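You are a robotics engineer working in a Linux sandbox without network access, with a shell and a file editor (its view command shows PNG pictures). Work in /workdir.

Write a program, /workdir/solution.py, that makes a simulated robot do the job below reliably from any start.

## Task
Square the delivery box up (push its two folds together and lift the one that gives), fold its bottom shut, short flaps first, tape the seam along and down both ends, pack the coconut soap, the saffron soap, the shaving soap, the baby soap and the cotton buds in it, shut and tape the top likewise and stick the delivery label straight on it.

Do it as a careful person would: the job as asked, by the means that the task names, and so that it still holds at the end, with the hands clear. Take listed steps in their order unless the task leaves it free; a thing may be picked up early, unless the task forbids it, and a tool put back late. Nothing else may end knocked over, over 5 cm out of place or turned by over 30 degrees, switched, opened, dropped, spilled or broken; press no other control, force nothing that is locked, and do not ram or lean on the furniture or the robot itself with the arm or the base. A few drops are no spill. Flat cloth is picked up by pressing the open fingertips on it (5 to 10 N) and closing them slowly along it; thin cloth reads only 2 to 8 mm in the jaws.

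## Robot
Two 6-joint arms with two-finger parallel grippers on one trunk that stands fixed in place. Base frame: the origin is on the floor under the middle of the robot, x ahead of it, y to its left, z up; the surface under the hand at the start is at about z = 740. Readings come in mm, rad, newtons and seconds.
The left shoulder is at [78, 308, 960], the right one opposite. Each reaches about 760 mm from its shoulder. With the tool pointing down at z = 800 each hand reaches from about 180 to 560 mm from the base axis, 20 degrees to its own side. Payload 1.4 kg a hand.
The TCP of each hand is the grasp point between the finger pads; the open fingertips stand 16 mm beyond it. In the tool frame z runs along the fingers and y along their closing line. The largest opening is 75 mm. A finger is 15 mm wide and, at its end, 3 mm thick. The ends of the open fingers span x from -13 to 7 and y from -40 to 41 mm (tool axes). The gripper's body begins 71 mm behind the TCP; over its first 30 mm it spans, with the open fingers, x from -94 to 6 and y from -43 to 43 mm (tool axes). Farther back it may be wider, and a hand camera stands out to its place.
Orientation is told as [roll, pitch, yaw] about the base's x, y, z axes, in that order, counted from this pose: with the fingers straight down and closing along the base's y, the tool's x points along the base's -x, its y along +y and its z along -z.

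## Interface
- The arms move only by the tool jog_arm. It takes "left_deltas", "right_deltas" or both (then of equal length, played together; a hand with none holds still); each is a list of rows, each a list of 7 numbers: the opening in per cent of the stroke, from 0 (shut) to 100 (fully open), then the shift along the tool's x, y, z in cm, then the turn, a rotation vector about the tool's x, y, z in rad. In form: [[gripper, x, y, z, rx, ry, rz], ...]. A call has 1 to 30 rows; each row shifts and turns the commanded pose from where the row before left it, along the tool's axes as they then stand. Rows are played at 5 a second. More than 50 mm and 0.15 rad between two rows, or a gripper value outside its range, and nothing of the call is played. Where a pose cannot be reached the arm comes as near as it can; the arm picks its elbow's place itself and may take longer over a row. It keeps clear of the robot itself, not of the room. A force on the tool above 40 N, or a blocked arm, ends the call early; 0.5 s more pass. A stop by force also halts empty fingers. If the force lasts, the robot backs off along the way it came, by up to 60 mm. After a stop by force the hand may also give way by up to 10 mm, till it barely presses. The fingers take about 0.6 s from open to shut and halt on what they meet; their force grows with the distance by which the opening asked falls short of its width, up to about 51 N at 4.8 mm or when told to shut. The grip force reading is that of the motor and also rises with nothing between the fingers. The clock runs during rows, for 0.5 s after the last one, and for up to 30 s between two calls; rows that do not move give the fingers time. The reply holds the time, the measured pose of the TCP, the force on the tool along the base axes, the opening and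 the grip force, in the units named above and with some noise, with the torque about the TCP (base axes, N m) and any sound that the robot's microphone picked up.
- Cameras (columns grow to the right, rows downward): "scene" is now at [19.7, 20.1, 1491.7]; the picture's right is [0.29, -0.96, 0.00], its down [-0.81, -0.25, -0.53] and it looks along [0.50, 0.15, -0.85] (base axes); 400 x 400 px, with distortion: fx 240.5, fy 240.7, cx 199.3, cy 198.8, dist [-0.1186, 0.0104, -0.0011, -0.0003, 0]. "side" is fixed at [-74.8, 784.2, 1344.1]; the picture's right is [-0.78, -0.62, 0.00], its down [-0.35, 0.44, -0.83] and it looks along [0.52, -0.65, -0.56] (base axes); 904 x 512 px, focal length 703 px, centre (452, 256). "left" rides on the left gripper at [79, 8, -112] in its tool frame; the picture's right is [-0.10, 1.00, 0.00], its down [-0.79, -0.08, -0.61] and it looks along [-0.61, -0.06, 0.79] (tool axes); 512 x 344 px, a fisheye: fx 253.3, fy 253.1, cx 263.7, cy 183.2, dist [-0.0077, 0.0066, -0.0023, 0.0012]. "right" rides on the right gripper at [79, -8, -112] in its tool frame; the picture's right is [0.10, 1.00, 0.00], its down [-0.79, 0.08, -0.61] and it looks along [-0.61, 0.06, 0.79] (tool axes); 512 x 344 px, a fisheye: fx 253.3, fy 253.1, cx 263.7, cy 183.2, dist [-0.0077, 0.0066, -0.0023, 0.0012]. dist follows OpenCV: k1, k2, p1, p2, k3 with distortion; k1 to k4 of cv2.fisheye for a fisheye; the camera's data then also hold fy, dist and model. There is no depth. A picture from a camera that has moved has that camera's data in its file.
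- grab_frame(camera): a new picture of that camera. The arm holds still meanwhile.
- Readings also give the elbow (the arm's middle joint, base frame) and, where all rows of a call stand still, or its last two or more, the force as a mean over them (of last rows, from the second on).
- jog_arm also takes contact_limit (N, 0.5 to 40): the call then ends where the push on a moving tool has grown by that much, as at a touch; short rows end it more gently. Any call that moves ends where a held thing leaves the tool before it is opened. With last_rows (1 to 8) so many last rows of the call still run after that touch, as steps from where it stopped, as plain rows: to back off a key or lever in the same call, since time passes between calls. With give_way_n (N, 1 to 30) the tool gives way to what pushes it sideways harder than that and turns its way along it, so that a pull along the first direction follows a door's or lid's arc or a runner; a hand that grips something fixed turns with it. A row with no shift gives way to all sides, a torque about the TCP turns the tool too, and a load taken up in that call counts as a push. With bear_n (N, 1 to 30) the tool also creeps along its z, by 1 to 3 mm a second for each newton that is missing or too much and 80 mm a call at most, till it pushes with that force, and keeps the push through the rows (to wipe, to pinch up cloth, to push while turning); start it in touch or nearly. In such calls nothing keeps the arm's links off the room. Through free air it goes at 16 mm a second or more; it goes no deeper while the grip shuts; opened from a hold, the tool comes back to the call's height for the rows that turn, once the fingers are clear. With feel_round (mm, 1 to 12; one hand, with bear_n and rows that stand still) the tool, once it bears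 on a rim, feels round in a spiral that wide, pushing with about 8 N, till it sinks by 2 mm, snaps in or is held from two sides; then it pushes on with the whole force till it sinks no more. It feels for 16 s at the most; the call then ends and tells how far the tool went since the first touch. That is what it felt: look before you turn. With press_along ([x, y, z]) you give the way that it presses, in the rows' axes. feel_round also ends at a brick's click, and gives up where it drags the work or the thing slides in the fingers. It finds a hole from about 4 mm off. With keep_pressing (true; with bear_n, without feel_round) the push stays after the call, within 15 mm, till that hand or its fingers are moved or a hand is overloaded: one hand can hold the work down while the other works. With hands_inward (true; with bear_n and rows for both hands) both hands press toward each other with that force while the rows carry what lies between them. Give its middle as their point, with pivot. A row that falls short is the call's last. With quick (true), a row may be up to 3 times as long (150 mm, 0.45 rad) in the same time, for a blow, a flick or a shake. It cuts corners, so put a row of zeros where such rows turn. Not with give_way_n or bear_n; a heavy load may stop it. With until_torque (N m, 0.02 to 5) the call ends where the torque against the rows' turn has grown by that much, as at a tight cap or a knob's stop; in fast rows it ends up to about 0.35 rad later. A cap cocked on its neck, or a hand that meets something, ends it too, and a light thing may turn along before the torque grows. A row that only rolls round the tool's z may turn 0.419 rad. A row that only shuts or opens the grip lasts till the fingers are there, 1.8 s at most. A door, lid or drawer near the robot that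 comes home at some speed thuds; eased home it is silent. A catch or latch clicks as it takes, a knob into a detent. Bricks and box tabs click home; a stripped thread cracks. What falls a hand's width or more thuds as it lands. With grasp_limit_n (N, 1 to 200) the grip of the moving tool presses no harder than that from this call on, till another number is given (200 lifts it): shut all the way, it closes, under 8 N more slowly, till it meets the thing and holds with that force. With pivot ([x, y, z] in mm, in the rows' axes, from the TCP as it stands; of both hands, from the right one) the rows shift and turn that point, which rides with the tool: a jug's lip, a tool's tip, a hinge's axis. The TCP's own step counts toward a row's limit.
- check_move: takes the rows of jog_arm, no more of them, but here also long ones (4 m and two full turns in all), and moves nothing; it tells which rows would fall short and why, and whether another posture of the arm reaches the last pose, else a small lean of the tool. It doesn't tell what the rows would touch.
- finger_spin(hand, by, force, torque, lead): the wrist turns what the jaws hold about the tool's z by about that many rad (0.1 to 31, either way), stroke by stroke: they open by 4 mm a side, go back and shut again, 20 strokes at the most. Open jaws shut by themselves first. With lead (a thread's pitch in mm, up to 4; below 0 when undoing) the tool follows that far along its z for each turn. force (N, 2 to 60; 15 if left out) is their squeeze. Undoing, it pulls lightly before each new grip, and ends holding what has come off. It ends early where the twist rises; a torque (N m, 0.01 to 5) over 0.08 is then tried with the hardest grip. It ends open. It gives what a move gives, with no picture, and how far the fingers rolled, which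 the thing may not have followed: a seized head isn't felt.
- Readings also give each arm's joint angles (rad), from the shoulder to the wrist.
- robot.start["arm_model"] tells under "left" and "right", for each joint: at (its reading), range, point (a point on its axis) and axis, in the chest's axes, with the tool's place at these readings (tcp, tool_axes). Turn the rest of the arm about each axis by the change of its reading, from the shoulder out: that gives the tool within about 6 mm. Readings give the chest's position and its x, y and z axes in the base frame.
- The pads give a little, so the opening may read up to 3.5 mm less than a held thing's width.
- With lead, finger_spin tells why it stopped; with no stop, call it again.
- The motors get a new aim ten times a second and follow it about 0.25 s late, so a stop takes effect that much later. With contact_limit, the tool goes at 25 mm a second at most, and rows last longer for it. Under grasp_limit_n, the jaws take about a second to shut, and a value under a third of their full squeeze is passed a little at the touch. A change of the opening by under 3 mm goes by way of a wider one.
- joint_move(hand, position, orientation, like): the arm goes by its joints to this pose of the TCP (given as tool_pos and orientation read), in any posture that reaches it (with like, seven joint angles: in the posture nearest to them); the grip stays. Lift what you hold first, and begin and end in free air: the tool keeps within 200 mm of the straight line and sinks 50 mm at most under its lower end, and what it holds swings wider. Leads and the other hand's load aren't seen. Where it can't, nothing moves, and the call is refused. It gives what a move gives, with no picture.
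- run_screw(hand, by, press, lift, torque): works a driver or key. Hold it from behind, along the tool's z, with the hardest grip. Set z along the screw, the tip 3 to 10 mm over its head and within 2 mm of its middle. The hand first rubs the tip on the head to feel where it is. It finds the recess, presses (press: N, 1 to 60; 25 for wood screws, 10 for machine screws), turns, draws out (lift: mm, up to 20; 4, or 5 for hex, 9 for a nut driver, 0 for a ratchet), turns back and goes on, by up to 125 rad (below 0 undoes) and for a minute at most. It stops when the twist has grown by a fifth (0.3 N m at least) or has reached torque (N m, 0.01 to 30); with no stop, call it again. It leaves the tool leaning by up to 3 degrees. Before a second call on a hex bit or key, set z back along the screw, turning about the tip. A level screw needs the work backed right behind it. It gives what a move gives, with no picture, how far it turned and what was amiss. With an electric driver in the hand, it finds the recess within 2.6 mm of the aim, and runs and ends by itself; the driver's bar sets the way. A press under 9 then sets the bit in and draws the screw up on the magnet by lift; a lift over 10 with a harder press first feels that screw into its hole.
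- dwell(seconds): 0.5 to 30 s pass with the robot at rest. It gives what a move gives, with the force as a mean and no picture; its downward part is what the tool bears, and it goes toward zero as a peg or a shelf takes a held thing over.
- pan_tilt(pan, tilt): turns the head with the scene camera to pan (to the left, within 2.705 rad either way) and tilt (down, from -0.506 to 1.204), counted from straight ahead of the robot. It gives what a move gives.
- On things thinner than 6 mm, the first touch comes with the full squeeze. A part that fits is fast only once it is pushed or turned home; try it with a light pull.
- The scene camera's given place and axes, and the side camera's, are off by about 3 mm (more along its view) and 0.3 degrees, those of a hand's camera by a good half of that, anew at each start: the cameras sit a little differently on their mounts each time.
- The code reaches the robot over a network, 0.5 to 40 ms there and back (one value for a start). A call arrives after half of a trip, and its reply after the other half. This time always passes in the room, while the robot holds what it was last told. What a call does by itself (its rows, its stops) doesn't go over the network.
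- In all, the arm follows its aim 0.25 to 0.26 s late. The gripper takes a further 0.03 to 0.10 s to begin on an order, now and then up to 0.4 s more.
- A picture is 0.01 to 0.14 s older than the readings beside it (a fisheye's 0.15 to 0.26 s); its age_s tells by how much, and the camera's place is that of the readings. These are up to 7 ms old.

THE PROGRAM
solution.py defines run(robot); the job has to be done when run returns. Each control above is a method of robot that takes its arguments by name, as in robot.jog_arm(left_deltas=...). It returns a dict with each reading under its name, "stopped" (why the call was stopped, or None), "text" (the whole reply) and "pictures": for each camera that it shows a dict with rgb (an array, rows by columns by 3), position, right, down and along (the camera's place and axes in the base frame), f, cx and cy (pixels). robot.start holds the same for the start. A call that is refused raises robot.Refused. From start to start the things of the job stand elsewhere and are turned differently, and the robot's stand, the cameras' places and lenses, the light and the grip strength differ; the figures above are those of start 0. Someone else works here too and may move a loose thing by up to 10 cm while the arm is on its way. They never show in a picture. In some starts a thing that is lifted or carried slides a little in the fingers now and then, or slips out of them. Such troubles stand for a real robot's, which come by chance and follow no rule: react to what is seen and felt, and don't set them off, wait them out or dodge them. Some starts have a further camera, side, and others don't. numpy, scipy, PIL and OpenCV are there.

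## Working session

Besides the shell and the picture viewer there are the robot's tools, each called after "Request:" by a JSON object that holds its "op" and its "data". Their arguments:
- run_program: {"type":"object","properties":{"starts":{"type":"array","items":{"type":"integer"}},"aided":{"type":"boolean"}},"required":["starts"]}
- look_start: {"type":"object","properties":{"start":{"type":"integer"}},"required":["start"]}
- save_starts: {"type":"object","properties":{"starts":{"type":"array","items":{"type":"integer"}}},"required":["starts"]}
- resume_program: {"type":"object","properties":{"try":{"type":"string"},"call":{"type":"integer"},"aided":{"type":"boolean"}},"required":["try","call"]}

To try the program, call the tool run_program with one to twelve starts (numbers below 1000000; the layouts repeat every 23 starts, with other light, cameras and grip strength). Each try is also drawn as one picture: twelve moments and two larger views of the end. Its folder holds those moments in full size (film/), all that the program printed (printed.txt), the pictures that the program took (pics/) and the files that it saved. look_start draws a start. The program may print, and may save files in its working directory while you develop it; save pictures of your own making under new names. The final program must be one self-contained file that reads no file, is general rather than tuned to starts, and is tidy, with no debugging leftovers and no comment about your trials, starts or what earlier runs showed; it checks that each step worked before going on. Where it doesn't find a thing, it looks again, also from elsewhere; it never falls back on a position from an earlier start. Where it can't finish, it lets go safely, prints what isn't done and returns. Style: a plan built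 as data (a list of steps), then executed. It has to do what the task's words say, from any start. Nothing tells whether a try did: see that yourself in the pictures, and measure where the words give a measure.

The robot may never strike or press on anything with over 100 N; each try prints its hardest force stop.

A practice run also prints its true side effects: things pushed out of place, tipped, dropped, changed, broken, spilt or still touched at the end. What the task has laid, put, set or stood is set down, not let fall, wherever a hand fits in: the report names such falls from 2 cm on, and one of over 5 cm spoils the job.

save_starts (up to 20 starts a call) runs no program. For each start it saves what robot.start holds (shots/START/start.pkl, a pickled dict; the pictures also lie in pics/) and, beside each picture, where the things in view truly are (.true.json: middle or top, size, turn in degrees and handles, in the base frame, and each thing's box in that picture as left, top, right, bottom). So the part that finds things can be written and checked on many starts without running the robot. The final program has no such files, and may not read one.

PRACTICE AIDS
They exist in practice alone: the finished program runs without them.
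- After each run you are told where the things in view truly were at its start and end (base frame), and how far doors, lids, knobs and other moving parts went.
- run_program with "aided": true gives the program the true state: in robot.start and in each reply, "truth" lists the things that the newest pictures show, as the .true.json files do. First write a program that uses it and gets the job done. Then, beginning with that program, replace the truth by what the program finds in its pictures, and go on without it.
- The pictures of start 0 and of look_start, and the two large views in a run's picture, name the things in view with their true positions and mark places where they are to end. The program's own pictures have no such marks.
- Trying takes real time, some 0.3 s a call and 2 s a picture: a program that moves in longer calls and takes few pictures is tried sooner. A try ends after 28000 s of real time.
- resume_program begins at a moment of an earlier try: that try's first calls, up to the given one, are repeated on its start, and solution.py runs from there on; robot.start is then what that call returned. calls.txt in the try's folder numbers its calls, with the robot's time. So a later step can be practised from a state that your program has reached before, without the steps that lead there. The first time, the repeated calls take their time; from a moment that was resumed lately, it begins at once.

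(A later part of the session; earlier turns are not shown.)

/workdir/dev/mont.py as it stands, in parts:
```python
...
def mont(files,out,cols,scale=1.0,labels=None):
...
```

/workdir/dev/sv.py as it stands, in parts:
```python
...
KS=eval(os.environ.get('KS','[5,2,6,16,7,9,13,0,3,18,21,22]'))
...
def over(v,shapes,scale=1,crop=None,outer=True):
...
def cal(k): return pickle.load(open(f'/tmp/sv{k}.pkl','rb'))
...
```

```bash
cd /workdir; cat dev/sv.py dev/t1.py dev/t6.py; cat runs/057_start3/solution.py
```

```text
import sys; sys.path.insert(0,'/workdir/dev')
from y import *
KS=eval(os.environ.get('KS','[5,2,6,16,7,9,13,0,3,18,21,22]'))
def survey(k): return pickle.load(open(glob.glob(f'/workdir/runs/05[67]_start{k}/survey.pkl')[0],'rb'))
from e_sight import *
def over(v,shapes,scale=1,crop=None,outer=True):
    im=cv2.resize(np.ascontiguousarray(v.rgb[:,:,::-1]),None,fx=scale,fy=scale,interpolation=cv2.INTER_CUBIC)
    if v.hidden is not None:
        e=cv2.Canny(cv2.resize(v.hidden.astype(np.uint8)*255,im.shape[1::-1],interpolation=cv2.INTER_NEAREST),10,20)>0; im[e]=(255,0,255)
    for b in shapes:
        o=Outline(v,b,spacing=6)
        if outer: o.keep(o.outer)
        for p in o.pixels: cv2.circle(im,(int((p[0]+.5)*scale*4),int((p[1]+.5)*scale*4)),4,(0,255,0),-1,shift=2)
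    if crop is not None:
        c=(v.project(crop[0])*scale).astype(int); r=int(crop[1]*scale); im=cv2.getRectSubPix(im,(2*r,2*r),(float(c[0]),float(c[1])))
    return im
LYING=pose((0,0,6.3),np.column_stack([-Y,Z,-X]))
flat=lambda v:list(carton(flat_pose(*v)@LYING,FLAT).values())
def cal(k): return pickle.load(open(f'/tmp/sv{k}.pkl','rb'))
SZ={'coconut soap':(76,30,52),'saffron soap':(76,30,52),'shaving soap':(56,34,40),'baby soap':(70,28,48),'cotton buds':(80,36,44)}
def towards(k,b):
    l=LAY[k]['box']; return flat_pose(*b)@inv(flat_pose(l[0],l[1],(l[2]+90)*DEG))
import sys,time; sys.path.insert(0,'/workdir/dev')
from sv import *
from e_sight import *
LYING=pose((0,0,6.3),np.column_stack([-Y,Z,-X]))
flat=lambda v:list(carton(flat_pose(*v)@LYING,FLAT).values())
class R: pass
out={}
for k in KS:
    t=time.time(); S=survey(k); V=[]; bench={}
    for e in S:
        R.arms=e['arms']; Arm.camera_seat=np.eye(4); v=Sight(e['pic'],R,e['cam'],bench.get(e['cam'])); bench[e['cam']]=v.bench; V.append(v)
    t1=time.time()
    sc,b=search(V[:1],flat,[np.r_[p,a*DEG] for p in patches(V[:1],'card',10,200,2) for a in range(-42,43,6)],'card',within=42)
    b,sh=settle(V[:1],flat,b,vec(30,30,.3),'card'); l=LAY[k]['box']; t2=time.time()
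    print(k,'box',round(sc,2),round(sh,2),(b-(l[0],l[1],(l[2]+90)*DEG))/(1,1,DEG))
    for h in SIDE:
        a=R.arms[h]; W=[v for v in V if v.camera==h]; sh=calibrate(a,W,flat(b)); B=pose(arm_base(h)); D=inv(B)@a.stand@B
        print('  ',h,round(sh,2),a.zeros/DEG,D[:3,3],rotvec(D)/DEG,a.camera_seat[:3,3],rotvec(a.camera_seat)/DEG)
    print('   time',round(t1-t,1),round(t2-t1,1),round(time.time()-t2,1))
    for v in V: v.likenesses={}
    pickle.dump((V,b,R.arms),open(f'/tmp/sv{k}.pkl','wb'))
import sys,time; sys.path.insert(0,'/workdir/dev')
from sv import *
from f_things import *
ims=[];maps=[]
for k in KS:
    V,b,A=cal(k); C=towards(k,b); l=LAY[k]; t=time.time()
    if len(V)>17: V=V[:1]+V[1:13:2]+V[13:15]+V[15:27:2]+V[27:]
    TR={n:flat_pose(x[0],x[1],x[2]*DEG) for n,x in l['goods'].items()}; TR['feeder']=flat_pose(*l['feeder'][:2],(l['feeder'][2]+90)*DEG)@pose((-38,0,0)); TR['gun']=flat_pose(*l['gun'][:2],l['gun'][2]*DEG)
    P={'box':flat_pose(*b)}; known=lambda:[x for n,T in P.items() for x in placed(T,KINDS[n].solid)]; print(k,end=' ')
    for n in list(KINDS)[1:]:
        T,sc=KINDS[n].find(V[:1] if n=='board' else V,known()); P[n]=T
        D=inv(C@TR[n])@T if n in TR else T
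        print(n[:3],'%.2f (%.0f %.0f %.0f)'%(sc,*D[:2,3],wrap(heading(D[:3,0]),np.pi)/DEG),end=' ')
    t1=time.time(); G=Ground(V,known()); print('| %.0f %.1f'%(t1-t,time.time()-t1),apply(G.bench[0],-G.bench[1])[:2].round(),round(heading(G.bench[0][:3,0])/DEG,1))
    im=np.zeros(FLOOR.shape,np.uint8); im[G.inside(FLOOR)>0]=(90,60,30); im[block_distance(known(),FLOOR+Z*5)<0]=(0,160,0); m=G.top>0; im[m]=np.c_[0*G.top[m],255-G.top[m]*1.25,255+0*G.top[m]]
    maps.append(cv2.resize(im[::-1,::-1],None,fx=1.5,fy=1.5,interpolation=0)); pickle.dump((P,G,A),open(f'/tmp/sc{k}.pkl','wb'))
mont(maps,'view/a.jpg',4,1,[str(k) for k in KS])
import sys; sys.path.insert(0,'/workdir/dev')
from y import *
def views_for(g,h,target,count,dist,el):
    a=g.arms[h]; o=g.other(h); bes=o.body(o.posture()); fixed=g.blocks(); pool=[]
    for _ in range(6000):
        v=g.random.uniform((0,el[0],dist[0],-180),(360,el[1],dist[1],180))
        d=level(v[0]*DEG)*np.cos(v[1]*DEG)+Z*np.sin(v[1]*DEG)
        T=pose(target+d*v[2],tool_axes(-d,-Z)@rot(Z,v[3]*DEG)@rot(X,-14*DEG))@inv(CAMT[h])
        if g.ease(h,[T],fixed,None,bes,15)>15: pool.append(a.posture_for(T)[0])
        if len(pool)>=25*count: break
    pool=np.array(pool); ch=[pool[np.abs(pool-pool.mean(0)).sum(1).argmin()]]
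    while len(ch)<count: ch.append(pool[cdist(pool,ch).min(1).argmax()])
    return [a.pose_for(q) for q in sorted(ch,key=lambda q:q[5])]
def run(robot):
    g=XRig(robot); g.truth={}; out=[]
    T=[t for t in robot.start['truth'] if t['name'] in LAY[0]['goods']]
    k=min(range(23),key=lambda k:sum(np.abs(vec(*LAY[k]['goods'][t['name']][:2])-t['centre'][:2]).sum() for t in T)); l=LAY[k]; print(k)
    def look(c):
        r=g.call('grab_frame',camera=c); out.append(dict(cam=c,pic=r['pictures'][c],truth=r['truth'],arms=pickle.loads(pickle.dumps(g.arms))))
    F=flat_pose(*l['box'][:2],(l['box'][2]+90)*DEG)
    g.things['u']=[block(F,(-150,-900,0),(900,900,85)),block(F,(-150,340,0),(900,900,185)),block(F,(250,-900,0),(900,900,280))]
    g.travel(**PARK); g.call('pan_tilt',pan=0.25,tilt=1.05); look('scene')
    for h in SIDE:
        V=views_for(g,h,F[:3,3],12,(280,400),(40,88))
        if h=='left':
            P=np.array([(*x[:2],770) for x in l['goods'].values()]); P=P[np.argsort(P[:,0])]; Tg=[P[:2].mean(0),P[-2:].mean(0)]
        else: Tg=[vec(*l['gun'][:2],770),vec(*l['feeder'][:2],800)]
        for t in Tg: V+=views_for(g,h,t,1,(240,340),(40,88))
        for i,T in enumerate(V):
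            g.travel(**{h:T})
            if i<2: v0=g.look(h); q0=g.arms[h].posture()
            g.wait(1); look(h)
            if i<2:
                a,b=(cv2.cvtColor(np.ascontiguousarray(x),cv2.COLOR_RGB2GRAY)[20:150,130:380].astype(np.float32) for x in (v0.rgb,out[-1]['pic']['rgb']))
                print(np.round(cv2.phaseCorrelate(a,b,cv2.createHanningWindow(a.shape[::-1],cv2.CV_32F))[0],1),(g.arms[h].posture()-q0)/DEG)
        g.travel(**{h:PARK[h]})
    pickle.dump(out,open('survey.pkl','wb')); print(g.t,g.n)
```

View /workdir/start0/pics/000_side.png

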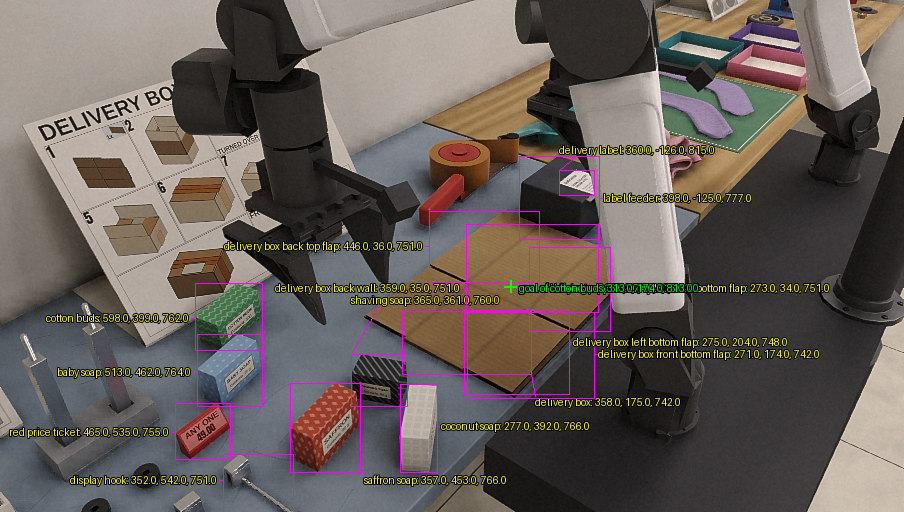

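```bash
cd /workdir; ls /tmp/sv*.pkl /tmp/sc*.pkl | wc -l; cat > dev/t7.py <<'E'
import sys,time; sys.path.insert(0,'/workdir/dev')
from sv import *
from f_things import *
ims=[]
for k in KS:
    V,b,A=cal(k); ims.append(over(V[0],[],1.2))
mont(ims,'view/a.jpg',4,1,[str(k) for k in KS])
E
python3 dev/t7.py; cat dev/mont.py; sed -n 1,60p dev/x.py
```

```text
24
import sys,cv2,numpy as np
def mont(files,out,cols,scale=1.0,labels=None):
    ims=[cv2.imread(f) if isinstance(f,str) else f for f in files]
    ims=[cv2.resize(i,None,fx=scale,fy=scale,interpolation=cv2.INTER_AREA if scale<1 else cv2.INTER_CUBIC) for i in ims]
    h=max(i.shape[0] for i in ims);w=max(i.shape[1] for i in ims)
    rows=(len(ims)+cols-1)//cols
    M=np.zeros((rows*h,cols*w,3),np.uint8)
    for k,i in enumerate(ims):
        i=i.copy()
        l=labels[k] if labels else (files[k][-28:] if isinstance(files[k],str) else str(k))
        cv2.putText(i,l,(4,14),0,0.45,(0,0,0),3);cv2.putText(i,l,(4,14),0,0.45,(0,255,255),1)
        M[k//cols*h:k//cols*h+i.shape[0],k%cols*w:k%cols*w+i.shape[1]]=i
    cv2.imwrite(out,M)
if __name__=='__main__':
    mont(sys.argv[4:],sys.argv[1],int(sys.argv[2]),float(sys.argv[3]))
"""experiment helpers (development only)"""
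import sys,json,pickle,os,glob
sys.path.insert(0,'/workdir/src')
from a_geom import *
np.set_printoptions(precision=2,suppress=True,linewidth=200)
def load_view(png):
    d=json.load(open(png[:-4]+'.json')); d['rgb']=cv2.imread(png)[:,:,::-1].copy(); return View(d)
class Bot:
    def __init__(s,robot,cmd=None):
        s.r=robot; s.last=robot.start; s.n=0; s.log=[]
        s.cmd={h:s.meas(h) for h in SIDE}; s.grip={h:100. for h in SIDE}
        s.truth={t['name']:t for t in robot.start.get('truth',[])}
    def save(s,name,**kw):
        pickle.dump(dict(cmd=s.cmd,grip=s.grip,n=s.n,kw=kw),open(f'/workdir/dev/ck_{name}.pkl','wb')); print('CK',name,os.path.basename(os.getcwd()),s.n)
    def load(s,name):
        d=pickle.load(open(f'/workdir/dev/ck_{name}.pkl','rb')); s.cmd=d['cmd'];s.grip=d['grip'];s.n=d['n']; return d['kw']
    def meas(s,h):
        return pose(s.last[h+'_tool_pos'],Rotation.from_euler('xyz',s.last[h+'_orientation']).as_matrix()@np.diag([-1.,1,-1]))
    def q(s,h): return joints_from_reading(h,s.last[h+'_joint angles'])
    def F(s,h): return np.array(s.last[h+'_wrist_force'])
    def call(s,name,**kw):
        r=getattr(s.r,name)(**kw); s.n+=1
        if 't' in r:
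            s.last=r
        for t in r.get('truth',[]): s.truth[t['name']]=t
        odd=[l for l in r['text'].split('\n') if not l.startswith(('t:','left_','right_','chest','head','taken','stops so far')) and 'joints allow' not in l]
        if odd or r['stopped']: print('!',s.n,name,r['stopped'] or odd)
        return r
    def rec(s,**kw):
        s.log.append(dict(n=s.n,cmd={h:s.cmd[h].copy() for h in SIDE},last={k:v for k,v in s.last.items() if k not in('pictures','truth','text')},**kw)); pickle.dump(s.log,open('log.pkl','wb'))
    def look(s,c):
        r=s.call('grab_frame',camera=c); s.rec(cam=c,pic=r['pictures'][c],truth=r.get('truth')); return View(r['pictures'][c])
    def play(s,paths,**kw):
        """paths: hand -> list of (T,grip)"""
        n=max(len(p) for p in paths.values())
        for i in range(0,n,30):
            a={}
            for h,p in paths.items():
                rows=[]
                for k in range(i,min(n,i+30)):
                    T,g=p[min(k,len(p)-1)]; D=inv(s.cmd[h])@T
                    rows.append([float(g),*map(float,D[:3,3]/10),*map(float,rotvec(D))]); s.cmd[h]=T; s.grip[h]=g
                a[h+'_deltas']=rows
            r=s.call('jog_arm',**a,**kw)
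            if r['stopped'] or 'out of reach' in r['text']:
                for h in paths: s.cmd[h]=s.meas(h)
                s.rec(); return False
            s.rec()
        return True
    def go(s,step=25,turn=0.12,grip=None,joint=False,kw={},**t):
        t={h:([v] if isinstance(v,np.ndarray) else list(v)) for h,v in t.items()}
        paths={h:[] for h in t}; cur={h:s.cmd[h] for h in t}
        for k in range(max(map(len,t.values()))):
            nxt={h:t[h][min(k,len(t[h])-1)] for h in t}
            for h in t:
                q,m=inverse(h,nxt[h])
                if m<0: print('UNREACHABLE',h,q,m)
            f={h:((lambda u,a=inverse(h,cur[h])[0],b=inverse(h,nxt[h])[0],h=h:forward(h,a+u*(b-a))) if joint else (lambda u,a=cur[h],b=nxt[h]:blend(a,b,u))) for h in t}
            n=1
            for h in t:
```

View /workdir/view/a.jpg

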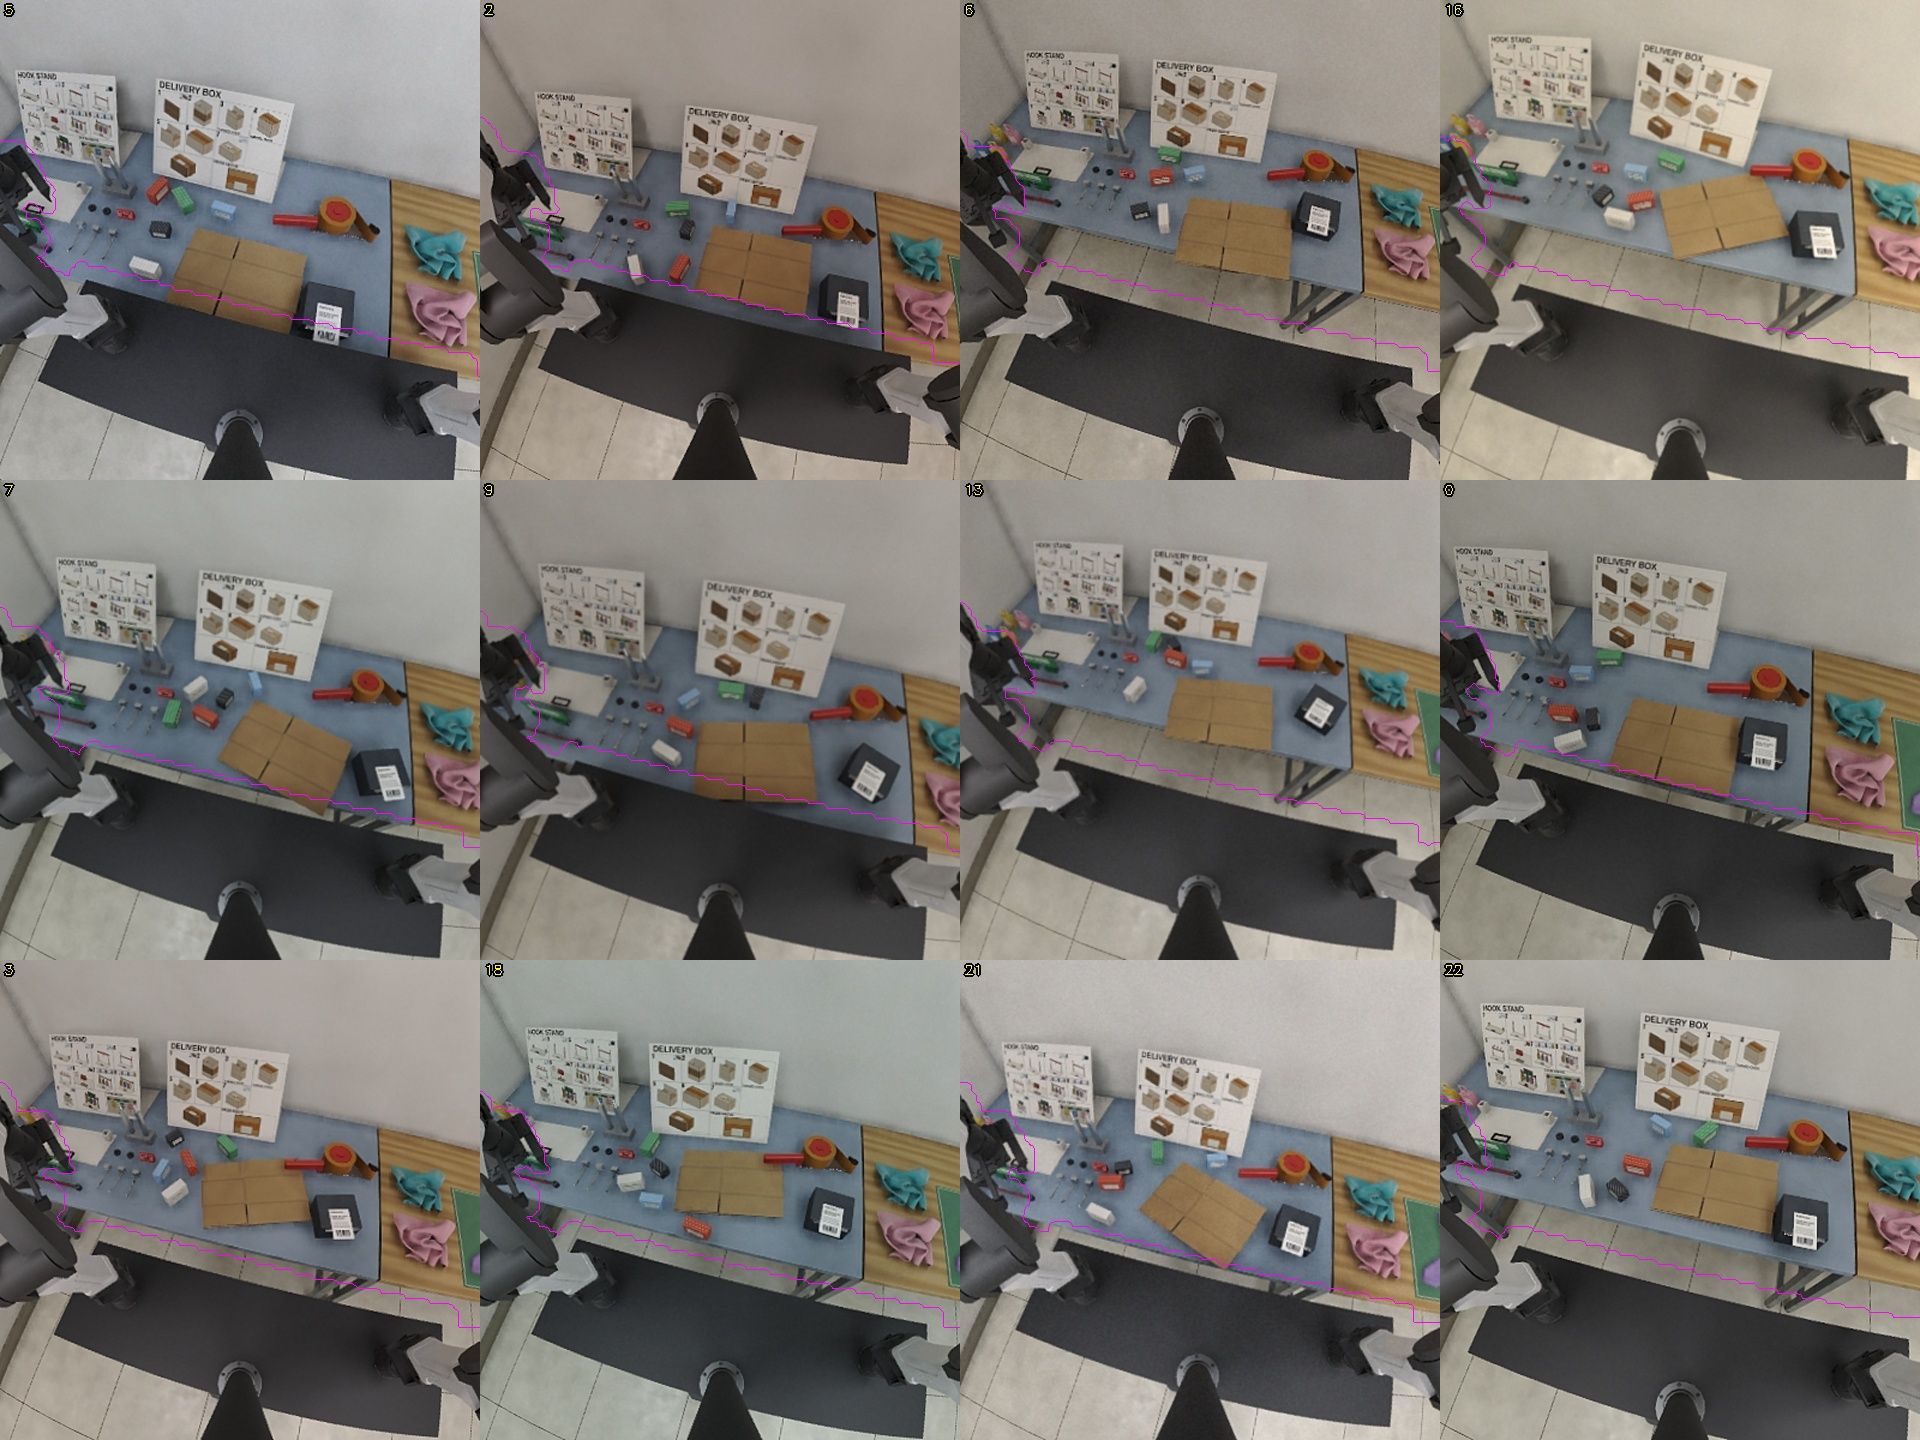

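```bash
cd /workdir; for r in 015 016 017 031 032 036 040; do echo "## $r"; grep -v '^import\|^from' runs/${r}_start4/solution.py; done; grep -n "^GG\|^def gunat" -A2 dev/x.py; cat dev/slots.py
```

```text
## 015
def run(robot):
    b=Bot(robot); cal4(); b.load('sq')
    c=vec(412,130,740)
    def P(h,y,z,tilt): return tip(c+[0,y,z],rot(X,-SIDE[h]*tilt*DEG)@aimed(0,np.interp(z,[100,200],[0,0.2])))
    tgo(b,step=6,left=P('left',178,3,15),right=P('right',-176,7,15))
    def at(a,rho,f,dy=0):
        R=140*vec(-np.cos(rho*DEG),np.sin(rho*DEG)); L=200*vec(np.cos((a-rho)*DEG),np.sin((a-rho)*DEG)); u=unit(L-R); o=vec(dy-(L+R)[0]/2,2.5); L=L+o;R=R+o
        t=np.interp(a,[10,90],[15,45]); F=vec(0,*u)*f
        return dict(right=(P('right',*R,t),F),left=(P('left',*L,t),-F))
    def arc(L,step=8):
        W=[at(*w) for w in L]; tgo(b,step=step,turn=0.04,**{h:[w[h] for w in W] for h in SIDE})
        l,r=tipof(b,'left'),tipof(b,'right'); print(L[-1],l.round(1),r.round(1),force(b,'left'),force(b,'right'),end=' '); s=state(b,say=False); print(s[0][:3,2],round(s[1]/DEG,1)); return s[1]/DEG
    arc([(2.2,2.2,0),(2.2,2.2,3),(2.2,2.2,9)])
    for f in (9,12,15,18,21):
        if arc([(10,10,f)])>9: break
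    arc([(20,20,10),(30,28,8),(45,38,7)])
    arc([(60,45,6),(75,50,5),(90,55,4),(105,60,4),(120,64,4)])
    arc([(135,68,4),(138,69,6)])
    b.save('dia')
    arc([(130,60,2),(122,45,1.5),(115,30,1.5)]);arc([(108,16,1),(100,5,1)]);arc([(95,0,0.5),(90,0,0)])
    tgo(b,left=shifted(at(90,0,0)['left'][0],[0,30,30]),right=shifted(at(90,0,0)['right'][0],[0,-30,30]),step=8); state(b)
    b.save('tube')
## 016
def run(robot):
    b=Bot(robot); cal4(); b.load('dia')
    c=vec(412,130,740)
    def P(h,y,z,tilt): return tip(c+[0,y,z],rot(X,-SIDE[h]*tilt*DEG)@aimed(0,np.interp(z,[100,200],[0,0.2])))
    def at(a,rho,f,lift=0,dy=0):
        R=140*vec(-np.cos(rho*DEG),np.sin(rho*DEG)); L=200*vec(np.cos((a-rho)*DEG),np.sin((a-rho)*DEG)); u=unit(L-R); o=vec(dy-(L+R)[0]/2,3.5+lift); L=L+o;R=R+o
        t=np.interp(a,[10,90],[15,45]); F=vec(0,*u)*f
        return dict(right=(P('right',*R,t),F),left=(P('left',*L,t),-F))
    def arc(L,step=8):
        W=[at(*w) for w in L]; tgo(b,step=step,turn=0.04,**{h:[w[h] for w in W] for h in SIDE})
        l,r=tipof(b,'left'),tipof(b,'right'); print(L[-1],l.round(1),r.round(1),force(b,'left'),force(b,'right'),end=' '); s=state(b,say=False); print(s[0][:3,2],round(s[1]/DEG,1)); return s[1]/DEG
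    b.call('dwell',seconds=20)
    arc([(130,60,3,10),(122,45,2,10),(115,30,1.5,8)]);arc([(108,16,1,4),(100,5,1)]);arc([(95,0,0.5),(90,0,0)])
    tgo(b,left=shifted(at(90,0,0)['left'][0],[0,40,30]),right=shifted(at(90,0,0)['right'][0],[0,-40,60]),step=8); s=state(b)
    b.save('tube')
    T=flat_pose(*s[0][:2,3],heading(-s[0][:3,2]),843.6)
    quarter(b,T,(400,120),122,103.6); b.save('up')
## 017
def run(robot):
    g=begin(robot,'tube'); s=state(g)
    g.follow(15,left=shifted(g.arms['left'].aim.pose,[0,30,30]),right=shifted(g.arms['right'].aim.pose,[0,-20,100]))
    T=flat_pose(*s[0][:2,3],heading(-s[0][:3,2]),843.6)
    quarter(g,T,(400,120),122,103.6,(0,20))
    g.travel(**PARK); g.call('pan_tilt',pan=0.2,tilt=0.95); state(g,('side','scene')); g.save('up')
## 031
def run(robot):
    g=begin(robot,'yaw')
    cams=('side','scene'); state(g,cams); F=upright(g)
    if abs(g.corner/DEG-90)>7: return
    g.grip(left=50,right=50)
    W=plan_open(g,upright(g),'short',140)
    g.travel(**{h:W(h,-22)[0] for h in SIDE})
    def back(*th): g.follow(8,**{h:[W(h,t)[0] for t in th] for h in SIDE}); state(g,cams)
    servo(g,W,[0],say=False); servo(g,W,(15,30,45,60,75,90),4,7); state(g,cams)
    if min(g.fl['left',1],g.fl['right',1])<60*DEG: return
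    servo(g,W,(105,120,135),4,7); state(g,cams);servo(g,W,(145,155),4,7); state(g,cams); g.wait(10); back(120,90,60,30)
    g.travel(**PARK); state(g,cams)
    pinch_carry(g,flat_pose(*g.B[:2,3],heading(g.B[:3,0])%np.pi,861),flat_pose(410,80,0,861)); state(g,cams); g.save('short')
    W=plan_open(g,upright(g),'long',90)
    g.travel(**{h:W(h,-22)[0] for h in SIDE})
    servo(g,W,[0],say=False); servo(g,W,(10,20,),4,12); state(g,cams);  servo(g,W,(30,),8,12); state(g,cams)
    if min(g.fl['front',1],g.fl['back',1])<20*DEG: return
    servo(g,W,(45,60,75,90),8,12); state(g,cams); g.save('held')
    g.wait(20); state(g,cams); back(60,30)
## 032
def run(robot):
    g=begin(robot,'short'); cams=('side','scene')
    pinch_carry(g,flat_pose(*g.B[:2,3],heading(g.B[:3,0])%np.pi,861),flat_pose(410,80,0,861)); state(g,cams); g.save('short0')
    g.grip(left=50,right=50)
    W=plan_open(g,upright(g),'long',90)
    g.travel(**{h:W(h,-22)[0] for h in SIDE})
    def back(*th): g.follow(8,**{h:[W(h,t)[0] for t in th] for h in SIDE}); state(g,cams)
    servo(g,W,[0],say=False); servo(g,W,(10,20,),4,12); state(g,cams);  servo(g,W,(30,45),8,14); state(g,cams)
    servo(g,W,(60,75,90),8,14); state(g,cams); g.save('held')
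    g.wait(20); state(g,cams); back(60,30)
## 036
def run(robot):
    g=begin(robot,'gunfar'); cams=('side','scene'); F=upright(g)
    H=plan_hold(g,F,[taim(F,s,85) for s in (-170,-100,-30)],(-55,-50))
    g.arms['left'].opening=56; g.travel(left=H(60))
    slide(g,'left',[H(z) for z in (50,40,34,28,22,16,10,5,0,0,-2)],F,30); state(g,cams); g.save('hold')
    slide(g,'right',[taim(F,-175,88,0,15)]*2+[taim(F,-175,88,4),taim(F,-175,88,8)],F); state(g,cams)
    slide(g,'right',[taim(F,s,88,8) for s in (-165,-155,-145,-135)],F); state(g,cams); g.save('far')
    slide(g,'right',[taim(F,-130,88,0,o) for o in (10,20,30,40,50,60)],F); state(g,cams)
## 040
def run(robot):
    g=begin(robot,'hold'); cams=('side','scene'); F=upright(g)
    H=Aim(g.arms['left'].aim.pose,(0,0,-20)); g.follow(left=H)
    roll(g,F,[taim(F,-170,85,0,15)]*2+[taim(F,s,85,3) for s in (-170,-160,-150,-140,-130,-124,-119,-114,-109,-104)],H); state(g,cams); g.save('edge',H=H)
    roll(g,F,[taim(F,s,85,f) for s,f in ((-90,3),(-80,3),(-70,1),(-60,1),(-50,1),(-40,6),(-30,6),(-20,6))],H); state(g,cams); g.save('top',H=H)
    for o in (10,30,50,70,90,110,130):
        roll(g,F,[taim(F,-20,85,0,o)],H)
        if o in (30,70,130): state(g,cams)
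132:GG=pose((-48,-17.5,-5),tool_axes((0,0,-1),(0,-1,0)))
133:def gunat(p,pitch,yaw=0):
134-    R=rot(Z,yaw*DEG)@rot(Y,pitch*DEG)@np.column_stack([X,Z,-Y])
135-    return pose(p,R)@pose((-141,50,0))@GG
import sys; sys.path.insert(0,'/workdir/dev')
from y import *
from scipy.optimize import minimize
S=[(76,30,52),(76,30,52),(56,34,40),(70,28,48),(80,36,44)]
C=carton(pose((0,0,44)),flaps={(w,-1):np.pi/2 for w in WALLS}); walls=[b for k,b in C.items() if not(isinstance(k,tuple) and k[1]<0)]
def place(s,p):
    x,y,yaw,lean,off,tilt=p; L,W,H=s
    G=flat_pose(x,y,yaw*DEG,W/2*abs(np.sin(lean*DEG)))@pose(R=rot(X,lean*DEG))@pose((0,0,H/2))
    T=G@pose((off,0,H/2-17),aimed(np.pi,-tilt*DEG))@pose(-TIP)
    return G,T
def rim(s): return np.array([(a,b,c) for a in np.linspace(-1,1,7) for b in (-1,0,1) for c in (-1,1)])*s/2
def clear(v,full=False):
    P=v.reshape(5,6); done=[]; o=[]
    for s,p in zip(S,P):
        G,T=place(s,p); hb=hand_balls(s[1]+8); c=apply(T,hb[:,:3]); R=flat_pose(p[0],p[1],p[2]*DEG,s[2]/2)
        r=[(block_distance(walls,c)-hb[:,3]).min(),(vec(100,70)-abs(apply(G,rim(s))[:,:2])).min()+2]
        if done: r+=[(block_distance(done,c)-hb[:,3]).min()+3,min(block_distance(done,apply(G,rim(s))).min(),min(block_distance([(G,vec(*s)/2)],apply(D,rim(2*h))).min() for D,h in done))]
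        o+=r; done.append((R,vec(*s)/2))
    o=np.array(o)
    return o if full else -np.log(np.exp(-o/0.7).sum())*0.7
ML,MT=float(sys.argv[1]),float(sys.argv[2])
seeds={'2+2+c':[(55,40,10,10,0,10),(55,-40,-10,-10,0,10),(-60,40,170,-10,0,18),(-55,-40,190,10,0,14),(0,0,0,0,25,15)],
'2+3':[(55,25,5,5,0,10),(55,-25,-5,-5,0,10),(-64,44,165,-10,0,18),(-58,-44,195,10,0,14),(-35,0,180,0,10,15)],
'2+3b':[(55,25,5,5,0,10),(55,-25,-5,-5,0,10),(-64,0,180,0,0,18),(-58,-44,195,10,0,14),(-50,44,165,-10,10,15)],
'3+2':[(55,44,15,10,0,10),(55,-44,-15,-10,0,10),(62,0,0,0,0,18),(-55,-25,185,5,0,14),(-50,25,175,-5,0,15)]}
B=[b for s in S for b in ((-90,90),(-60,60),(-90,270),(-ML,ML),(-s[0]/2+16,s[0]/2-16),(0,MT+(52-s[2])*.6))]
for n,s in seeds.items():
    r=minimize(lambda v:-clear(v),np.ravel(s).astype(float),bounds=B,method='L-BFGS-B',options=dict(maxiter=60,eps=0.05))
    print(n,clear(r.x,True).round(1)); print(r.x.reshape(5,6).round().astype(int).tolist())
```

```bash
cd /workdir; for r in 047 048 051 053 054 055; do echo "## $r"; grep -v '^import\|^from' runs/${r}_start4/solution.py; done; cat runs/015_start4/printed.txt | cut -c1-170 | head -40;  cat runs/016_start4/printed.txt | cut -c1-170 | head
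```

```text
## 047
def run(robot):
    g=begin(robot,'near2'); cams=('side','scene'); F0=upright(g); F=F0@pose((0,8,0)); H=g.kw['H']
    g.follow(left=[H.pose,shifted(H.pose,Z*25)])
    P,_=plan_edge(g,F0,[taim(F,s,47) for s in (100,124,180)]); g.travel(left=P(20)); g.follow(left=P(0))
    roll(g,F,[gaim(F,-110,75,47),gaim(F,-126,60,47),taim(F,145,47,0,8),taim(F,145,47,0,5)])
    roll(g,F,[taim(F,s,47,f) for s,f in ((145,2),(145,5),(140,5),(135,5))]+[taim(F,s,47,5) for s in range(140,186,5)]+[taim(F,180,47,0,o) for o in (0,10,30)],lambda f:P(0,f)); state(g,cams)
    g.follow(right=gaim(F,-150,100,47),left=P(25)); g.travel(left=PARK['left']); g.travel(right=gaim(F,-50,150,60,y=-200)); state(g,cams)
    g.save('taped'); g.arms['left'].opening=0
    g.travel(left=view_pose(g,'left',apply(F,(-104,0,0)),(130,200),(15,50),(170,260),600)); g.look('left')
## 048
def run(robot):
    g=begin(robot,'taped'); cams=('side','scene'); F=upright(g); a=g.arms['right']; T=g.gunT
    g.travel(right=shifted(T,vec(-10,-10,50))); g.follow(6,right=shifted(T,Z*8)); g.feel(right=shifted(T,Z*2)); a.carry(); g.follow(right=T); g.grip(right=45); g.follow(right=T@pose((0,0,-50)))
    g.things['stuff']=layout_blocks(LAY[4])[2:]+[block(np.eye(4),(690,0,740),(900,500,1010))]
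    g.travel(right=PARK['right']); state(g,cams); print(g.truth.get('red tape gun'),LAY[4]['gun']); g.save('back')
    B0=flat_pose(*F[:2,3],heading(F[:3,0]),826); B1=flat_pose(410,100,0,826)@pose(R=rot(Y,90*DEG))
    carry(g,B0,B1,(103.6,73.6,86.5),f=6); state(g,cams); g.things['box']=[(flat_pose(410,100,0,843.6),vec(86.5,73.6,103.6))]
    B0=flat_pose(410,100,0,843.6); carry(g,B0,B0@pose(R=rot(Y,90*DEG)),(86.5,73.6,103.6),f=6); state(g,cams)
    g.things['box']=[(flat_pose(410,100,0,826),vec(103.6,73.6,86.5))]; g.travel(**PARK); state(g,cams); g.save('flipped')
    for az,el in (((170,190),(70,89)),((200,250),(10,30)),((250,290),(0,20))):
        g.travel(right=view_pose(g,'right',vec(295,-135,815),az,el,(150,220),600)); g.look('right')
## 051
def run(robot):
    g=begin(robot,'jam'); F=flat_pose(409,79,0,792)
    F1=flat_pose(400,60,-90*DEG,792); pinch_carry(g,F,F1); flaps(g); g.save('jamy')
    s,h,o,A,B,H=plan_trap(g,F1,tries=150)
    g.arms[o].opening=75; g.arms[h].opening=30
    g.travel(**{o:B[0],h:A[0]@pose((0,0,-40))})
    g.follow(6,**{o:B[1],h:A[0]}); g.grip(**{h:0}); flaps(g); print(g.arms[h].gap); tips(g)
    for i in range(2,15,2):
        g.feel(**{h:A[i]})
        if i%4==2: print(i*5,g.arms[h].gap,g.arms[h].torques()); flaps(g); tips(g)
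    g.wait(12); g.follow(**{h:A[-2:7:-1]}); g.grip(**{h:20}); g.follow(**{h:A[8]@pose((0,0,-45)),o:B[0]}); flaps(g)
    g.travel(**PARK); flaps(g)
## 053
def run(robot):
    g=begin(robot,'back'); F=upright(g)
    L=flat_pose(313,-135,0,815); D=F@pose((0,-36,52.4))
    h='right'; G=pose((-39,-28,0),aimed(70*DEG,38*DEG,90*DEG))@pose((0,0,-4)); o='left'; a=g.arms[h]
    def see(*c):
        g.truth={}
        for k in (h,)+c: g.look(k)
        print(g.n,a.gap,a.tip().round(1),a.push().round(1),{k:v for k,v in g.truth.get('delivery label',{}).items() if k not in('name','box','size')})
    up=np.sign(G[2,1]); P=lambda gap:L@G@pose((0,up*gap/2,0))
    a.opening=36; g.travel(**{h:shifted(P(36),-25*level(70*DEG))}); g.follow(6,**{h:P(36)}); g.feel(**{h:P(36)}); see()
    for gap in (20,10,0):
        a.opening=gap; g.follow(4,**{h:P(gap)}); 
        if gap<20: see()
    for z,st in ((10,3),(30,4),(70,6),(150,10)):
        g.follow(st,**{h:shifted(L@G,vec(0,0,z))}); see()
    g.follow(**{h:pose((330,-150,960),aimed(70*DEG,65*DEG,90*DEG))}); see('scene'); g.save('label',h=h,G=G,D=D)
## 054
def run(robot):
    g=begin(robot,'label'); F=upright(g); h='right'; a=g.arms[h]; D=F@pose((0,-36,52.4))
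    def see(*c):
        g.truth={}
        for k in (h,)+c: g.look(k)
        t=g.truth.get('delivery label')
        print(g.n,a.gap,apply(inv(D),a.tip()).round(1),a.push().round(1),t and (apply(inv(D),t['centre']).round(),t['yaw']+102,t['tilt'],t['foot_top_z']),g.truth.get('delivery box',{}).get('centre'))
    T=a.tool(); n=T[:3,1]*np.sign(T[2,1]); w=unit(np.cross(n,np.cross(level(101*DEG),Z))); w*=np.sign(w[1]); c=vec(365,-122,940); c-=n*((c-T[:3,3])@n)
    G=inv(pose(c,np.column_stack([np.cross(w,n),w,n])))@T; print(G.round(2))
    P0=D@G; tp=apply(P0,TIP); P=lambda z,t=25:shifted(turn_about(tp,unit(np.cross(Z,P0[:3,2])),t*DEG)@P0,Z*z)
    g.follow(right=shifted(T,Z*60)); g.follow(right=P(60)); g.feel(right=P(30)); see('side'); g.feel(right=P(14)); see(); g.feel(right=P(5)); see('side'); g.save('laid',D=D,P=P(5))
    a.opening=12; g.follow(right=P(11)); g.wait(1); see()
    g.follow(3,right=shifted(P(11),-P0[:3,2]*15)); see(); g.follow(3,right=shifted(P(11),-P0[:3,2]*40)); see('side')
    g.follow(right=shifted(P(50),-P0[:3,2]*40)); see('side')
## 055
def run(robot):
    g=begin(robot,'laid'); F=upright(g); h='right'; a=g.arms[h]; l=g.arms['left']; D=g.kw['D']; P=g.kw['P']
    def see(*c):
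        g.truth={}
        for k in (h,)+c: g.look(k)
        t=g.truth.get('delivery label')
        print(g.n,a.gap,apply(inv(D),a.tip()).round(1),a.push().round(1),'L',apply(inv(D),l.tip()).round(1),l.push().round(1),t and (apply(inv(D),t['centre']).round(),t['yaw']+102,t['tilt'],t['foot_top_z']),g.truth.get('delivery box',{}).get('centre'))
    bes=a.body(a.posture(),12); fixed=g.blocks(['box'])
    H=lambda p,x=8,y=14,z=0,f=0:tip_at(apply(D,(x,y,z+7*np.sin(p[1]*DEG))),D[:3,:3]@aimed(p[0]*DEG,p[1]*DEG),-Z*f)
    s,v=best_choice(lambda p,fl:g.ease('left',[H(p),H(p,z=30)],fixed,45,bes,fl),(-110,20),(-70,55),tries=60); print(s,v)
    l.opening=45; g.travel(left=H(v,z=30)); g.follow(5,left=[H(v),H(v,f=12)]); g.wait(1); see()
    d=-unit(P[:3,2]*(1,1,0))
    a.opening=12; P=shifted(P,Z*5); g.follow(right=P); see()
    for k in (4,8,12,18,26,40): g.feel(right=shifted(P,d*k),left=H(v,f=12)); print(k,a.push().round(1),l.push().round(1))
    see()
    g.follow(right=shifted(P,d*60+Z*40)); see()
    g.follow(5,left=[H(v,z=15)]); see()
    g.follow(5,left=[H(v,-15,-18,15),H(v,-15,-18),H(v,-15,-18,f=12),H(v,-15,-18,25)]); see()
    g.save('stuck',D=D,v=v)
(2.2, 2.2, 9) [412.5 298.9 744.5] [416.  -37.  748.9] [-0.  -8.9 -1. ] [-0.7  8.2  0.2] [-1.  0. -0.] 2.0
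(10, 10, 9) [412.7 298.5 744.8] [416.1 -37.5 762.8] [-0.  -8.9 -0.7] [-1.   7.4  1.8] [-1.  0. -0.] 2.0
(10, 10, 12) [412.  296.8 744.6] [414.8 -36.8 764.4] [ -0.  -11.5  -0.3] [-0.6 10.6  0.8] [-1.  0. -0.] 2.0
(10, 10, 15) [411.9 295.7 744.8] [413.9 -36.1 765.3] [ -0.1 -14.3  -0. ] [-0.4 13.7  0.2] [-1.    0.01  0.  ] 2.0
(10, 10, 18) [411.5 295.  745. ] [413.7 -35.1 767.2] [ -0.1 -17.2   0.2] [-0.3 16.7 -0.8] [-1.    0.01 -0.  ] 2.2
(10, 10, 21) [411.6 293.5 745. ] [414.  -34.  768.4] [ -0.2 -19.9   0.6] [-0.3 19.8 -1.3] [-1.  0. -0.] 9.5
(45, 38, 7) [412.7 293.8 762.9] [411.  -35.9 820.2] [ 0.3 -8.9  1.8] [-0.1  8.7 -0.1] [-1.    0.02 -0.02] 11.6
(120, 64, 4) [409.8 214.9 905.2] [410.1  48.8 875.7] [ 0.6 -2.7  0.2] [ 0.2  3.1 -0.1] [-1.    0.02 -0.04] 124.6
(138, 69, 6) [413.9 197.5 924.9] [409.5  63.7 875.9] [-0.4 -6.9 -2.3] [0.5 7.4 0.2] [-1.    0.06 -0.01] 135.0
CK dia 015_start4 32
(115, 30, 1.5) [410.9 198.4 938.9] [420.1  61.9 837.6] [ 0.2 -0.2  0.1] [-0.2  6.2 -5.1] [-1.   -0.05 -0.  ] 125.4
(100, 5, 1) [411.9 190.9 943.1] [410.4  68.6 757. ] [ 0.3 -0.8 -1.6] [0.1 0.9 0. ] [-1.    0.03 -0.  ] 103.4
(90, 0, 0) [410.1 197.8 944.1] [410.7  61.1 741. ] [ 0.3  0.3 -0.1] [-0.  -1.   0.9] [-1.    0.03  0.  ] 94.7
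40 box [407. 156. 843.] x [-0.01 -0.17 -0.99] z [-1.    0.03  0.  ] c 80.4 bb=0 lb=0 bt=0 lt=0 rt=-0
CK tube 015_start4 40
(115, 30, 1.5, 8) [410.3 200.4 944.5] [410.5  62.4 824.1] [-0.  -0.1  0.9] [-0.2  0.6  0.9] [-1.    0.01  0.01] 120.7
(100, 5, 1) [413.2 192.6 943.8] [410.2  69.1 758.7] [ 0.6 -1.7 -1.8] [-0.1  0.6  0.1] [-1.  0. -0.] 103.0
(90, 0, 0) [411.  199.3 944.6] [411.6  61.6 744.4] [-0.   0.1 -0.3] [ 0.1 -0.2  0.2] [-1. -0.  0.] 94.4
41 box [404. 138. 843.] x [-0.    0.05 -1.  ] z [-1. -0.  0.] c 92.8 bb=0 lb=0 bt=0 lt=0
CK tube 016_start4 41
! 42 jog_arm stopped in row 17 (right hand): the force on the tool passed its limit at 48 N (the readings are from after the stop); the commanded pose is now the measured
44 box [404. 139. 843.] x [ 0.   -0.01 -1.  ] z [-1.   -0.02 -0.  ] c 89.7 bb=0 fb=0 lb=0 bt=0 ft=0
[(array([405.48, 215.55, 846.38]), array([-0.6, -3.8, -1. ])), (array([407.18,  64.28, 850.05]), array([-2.3,  0.1, -0.1]))]
46 box [410. 129. 892.] x [-0.26 -0.03 -0.97] z [-0.97  0.01  0.26] c 85.1 bb=0 fb=0 lb=0 bt=0 ft=0 lt=0
48 box [412. 116. 840.] x [ 0.04 -0.32 -0.95] z [-0.99 -0.13 -0.  ] c 69.7 bb=0 fb=0 lb=0 bt=-0 ft=-0 lt=0
```

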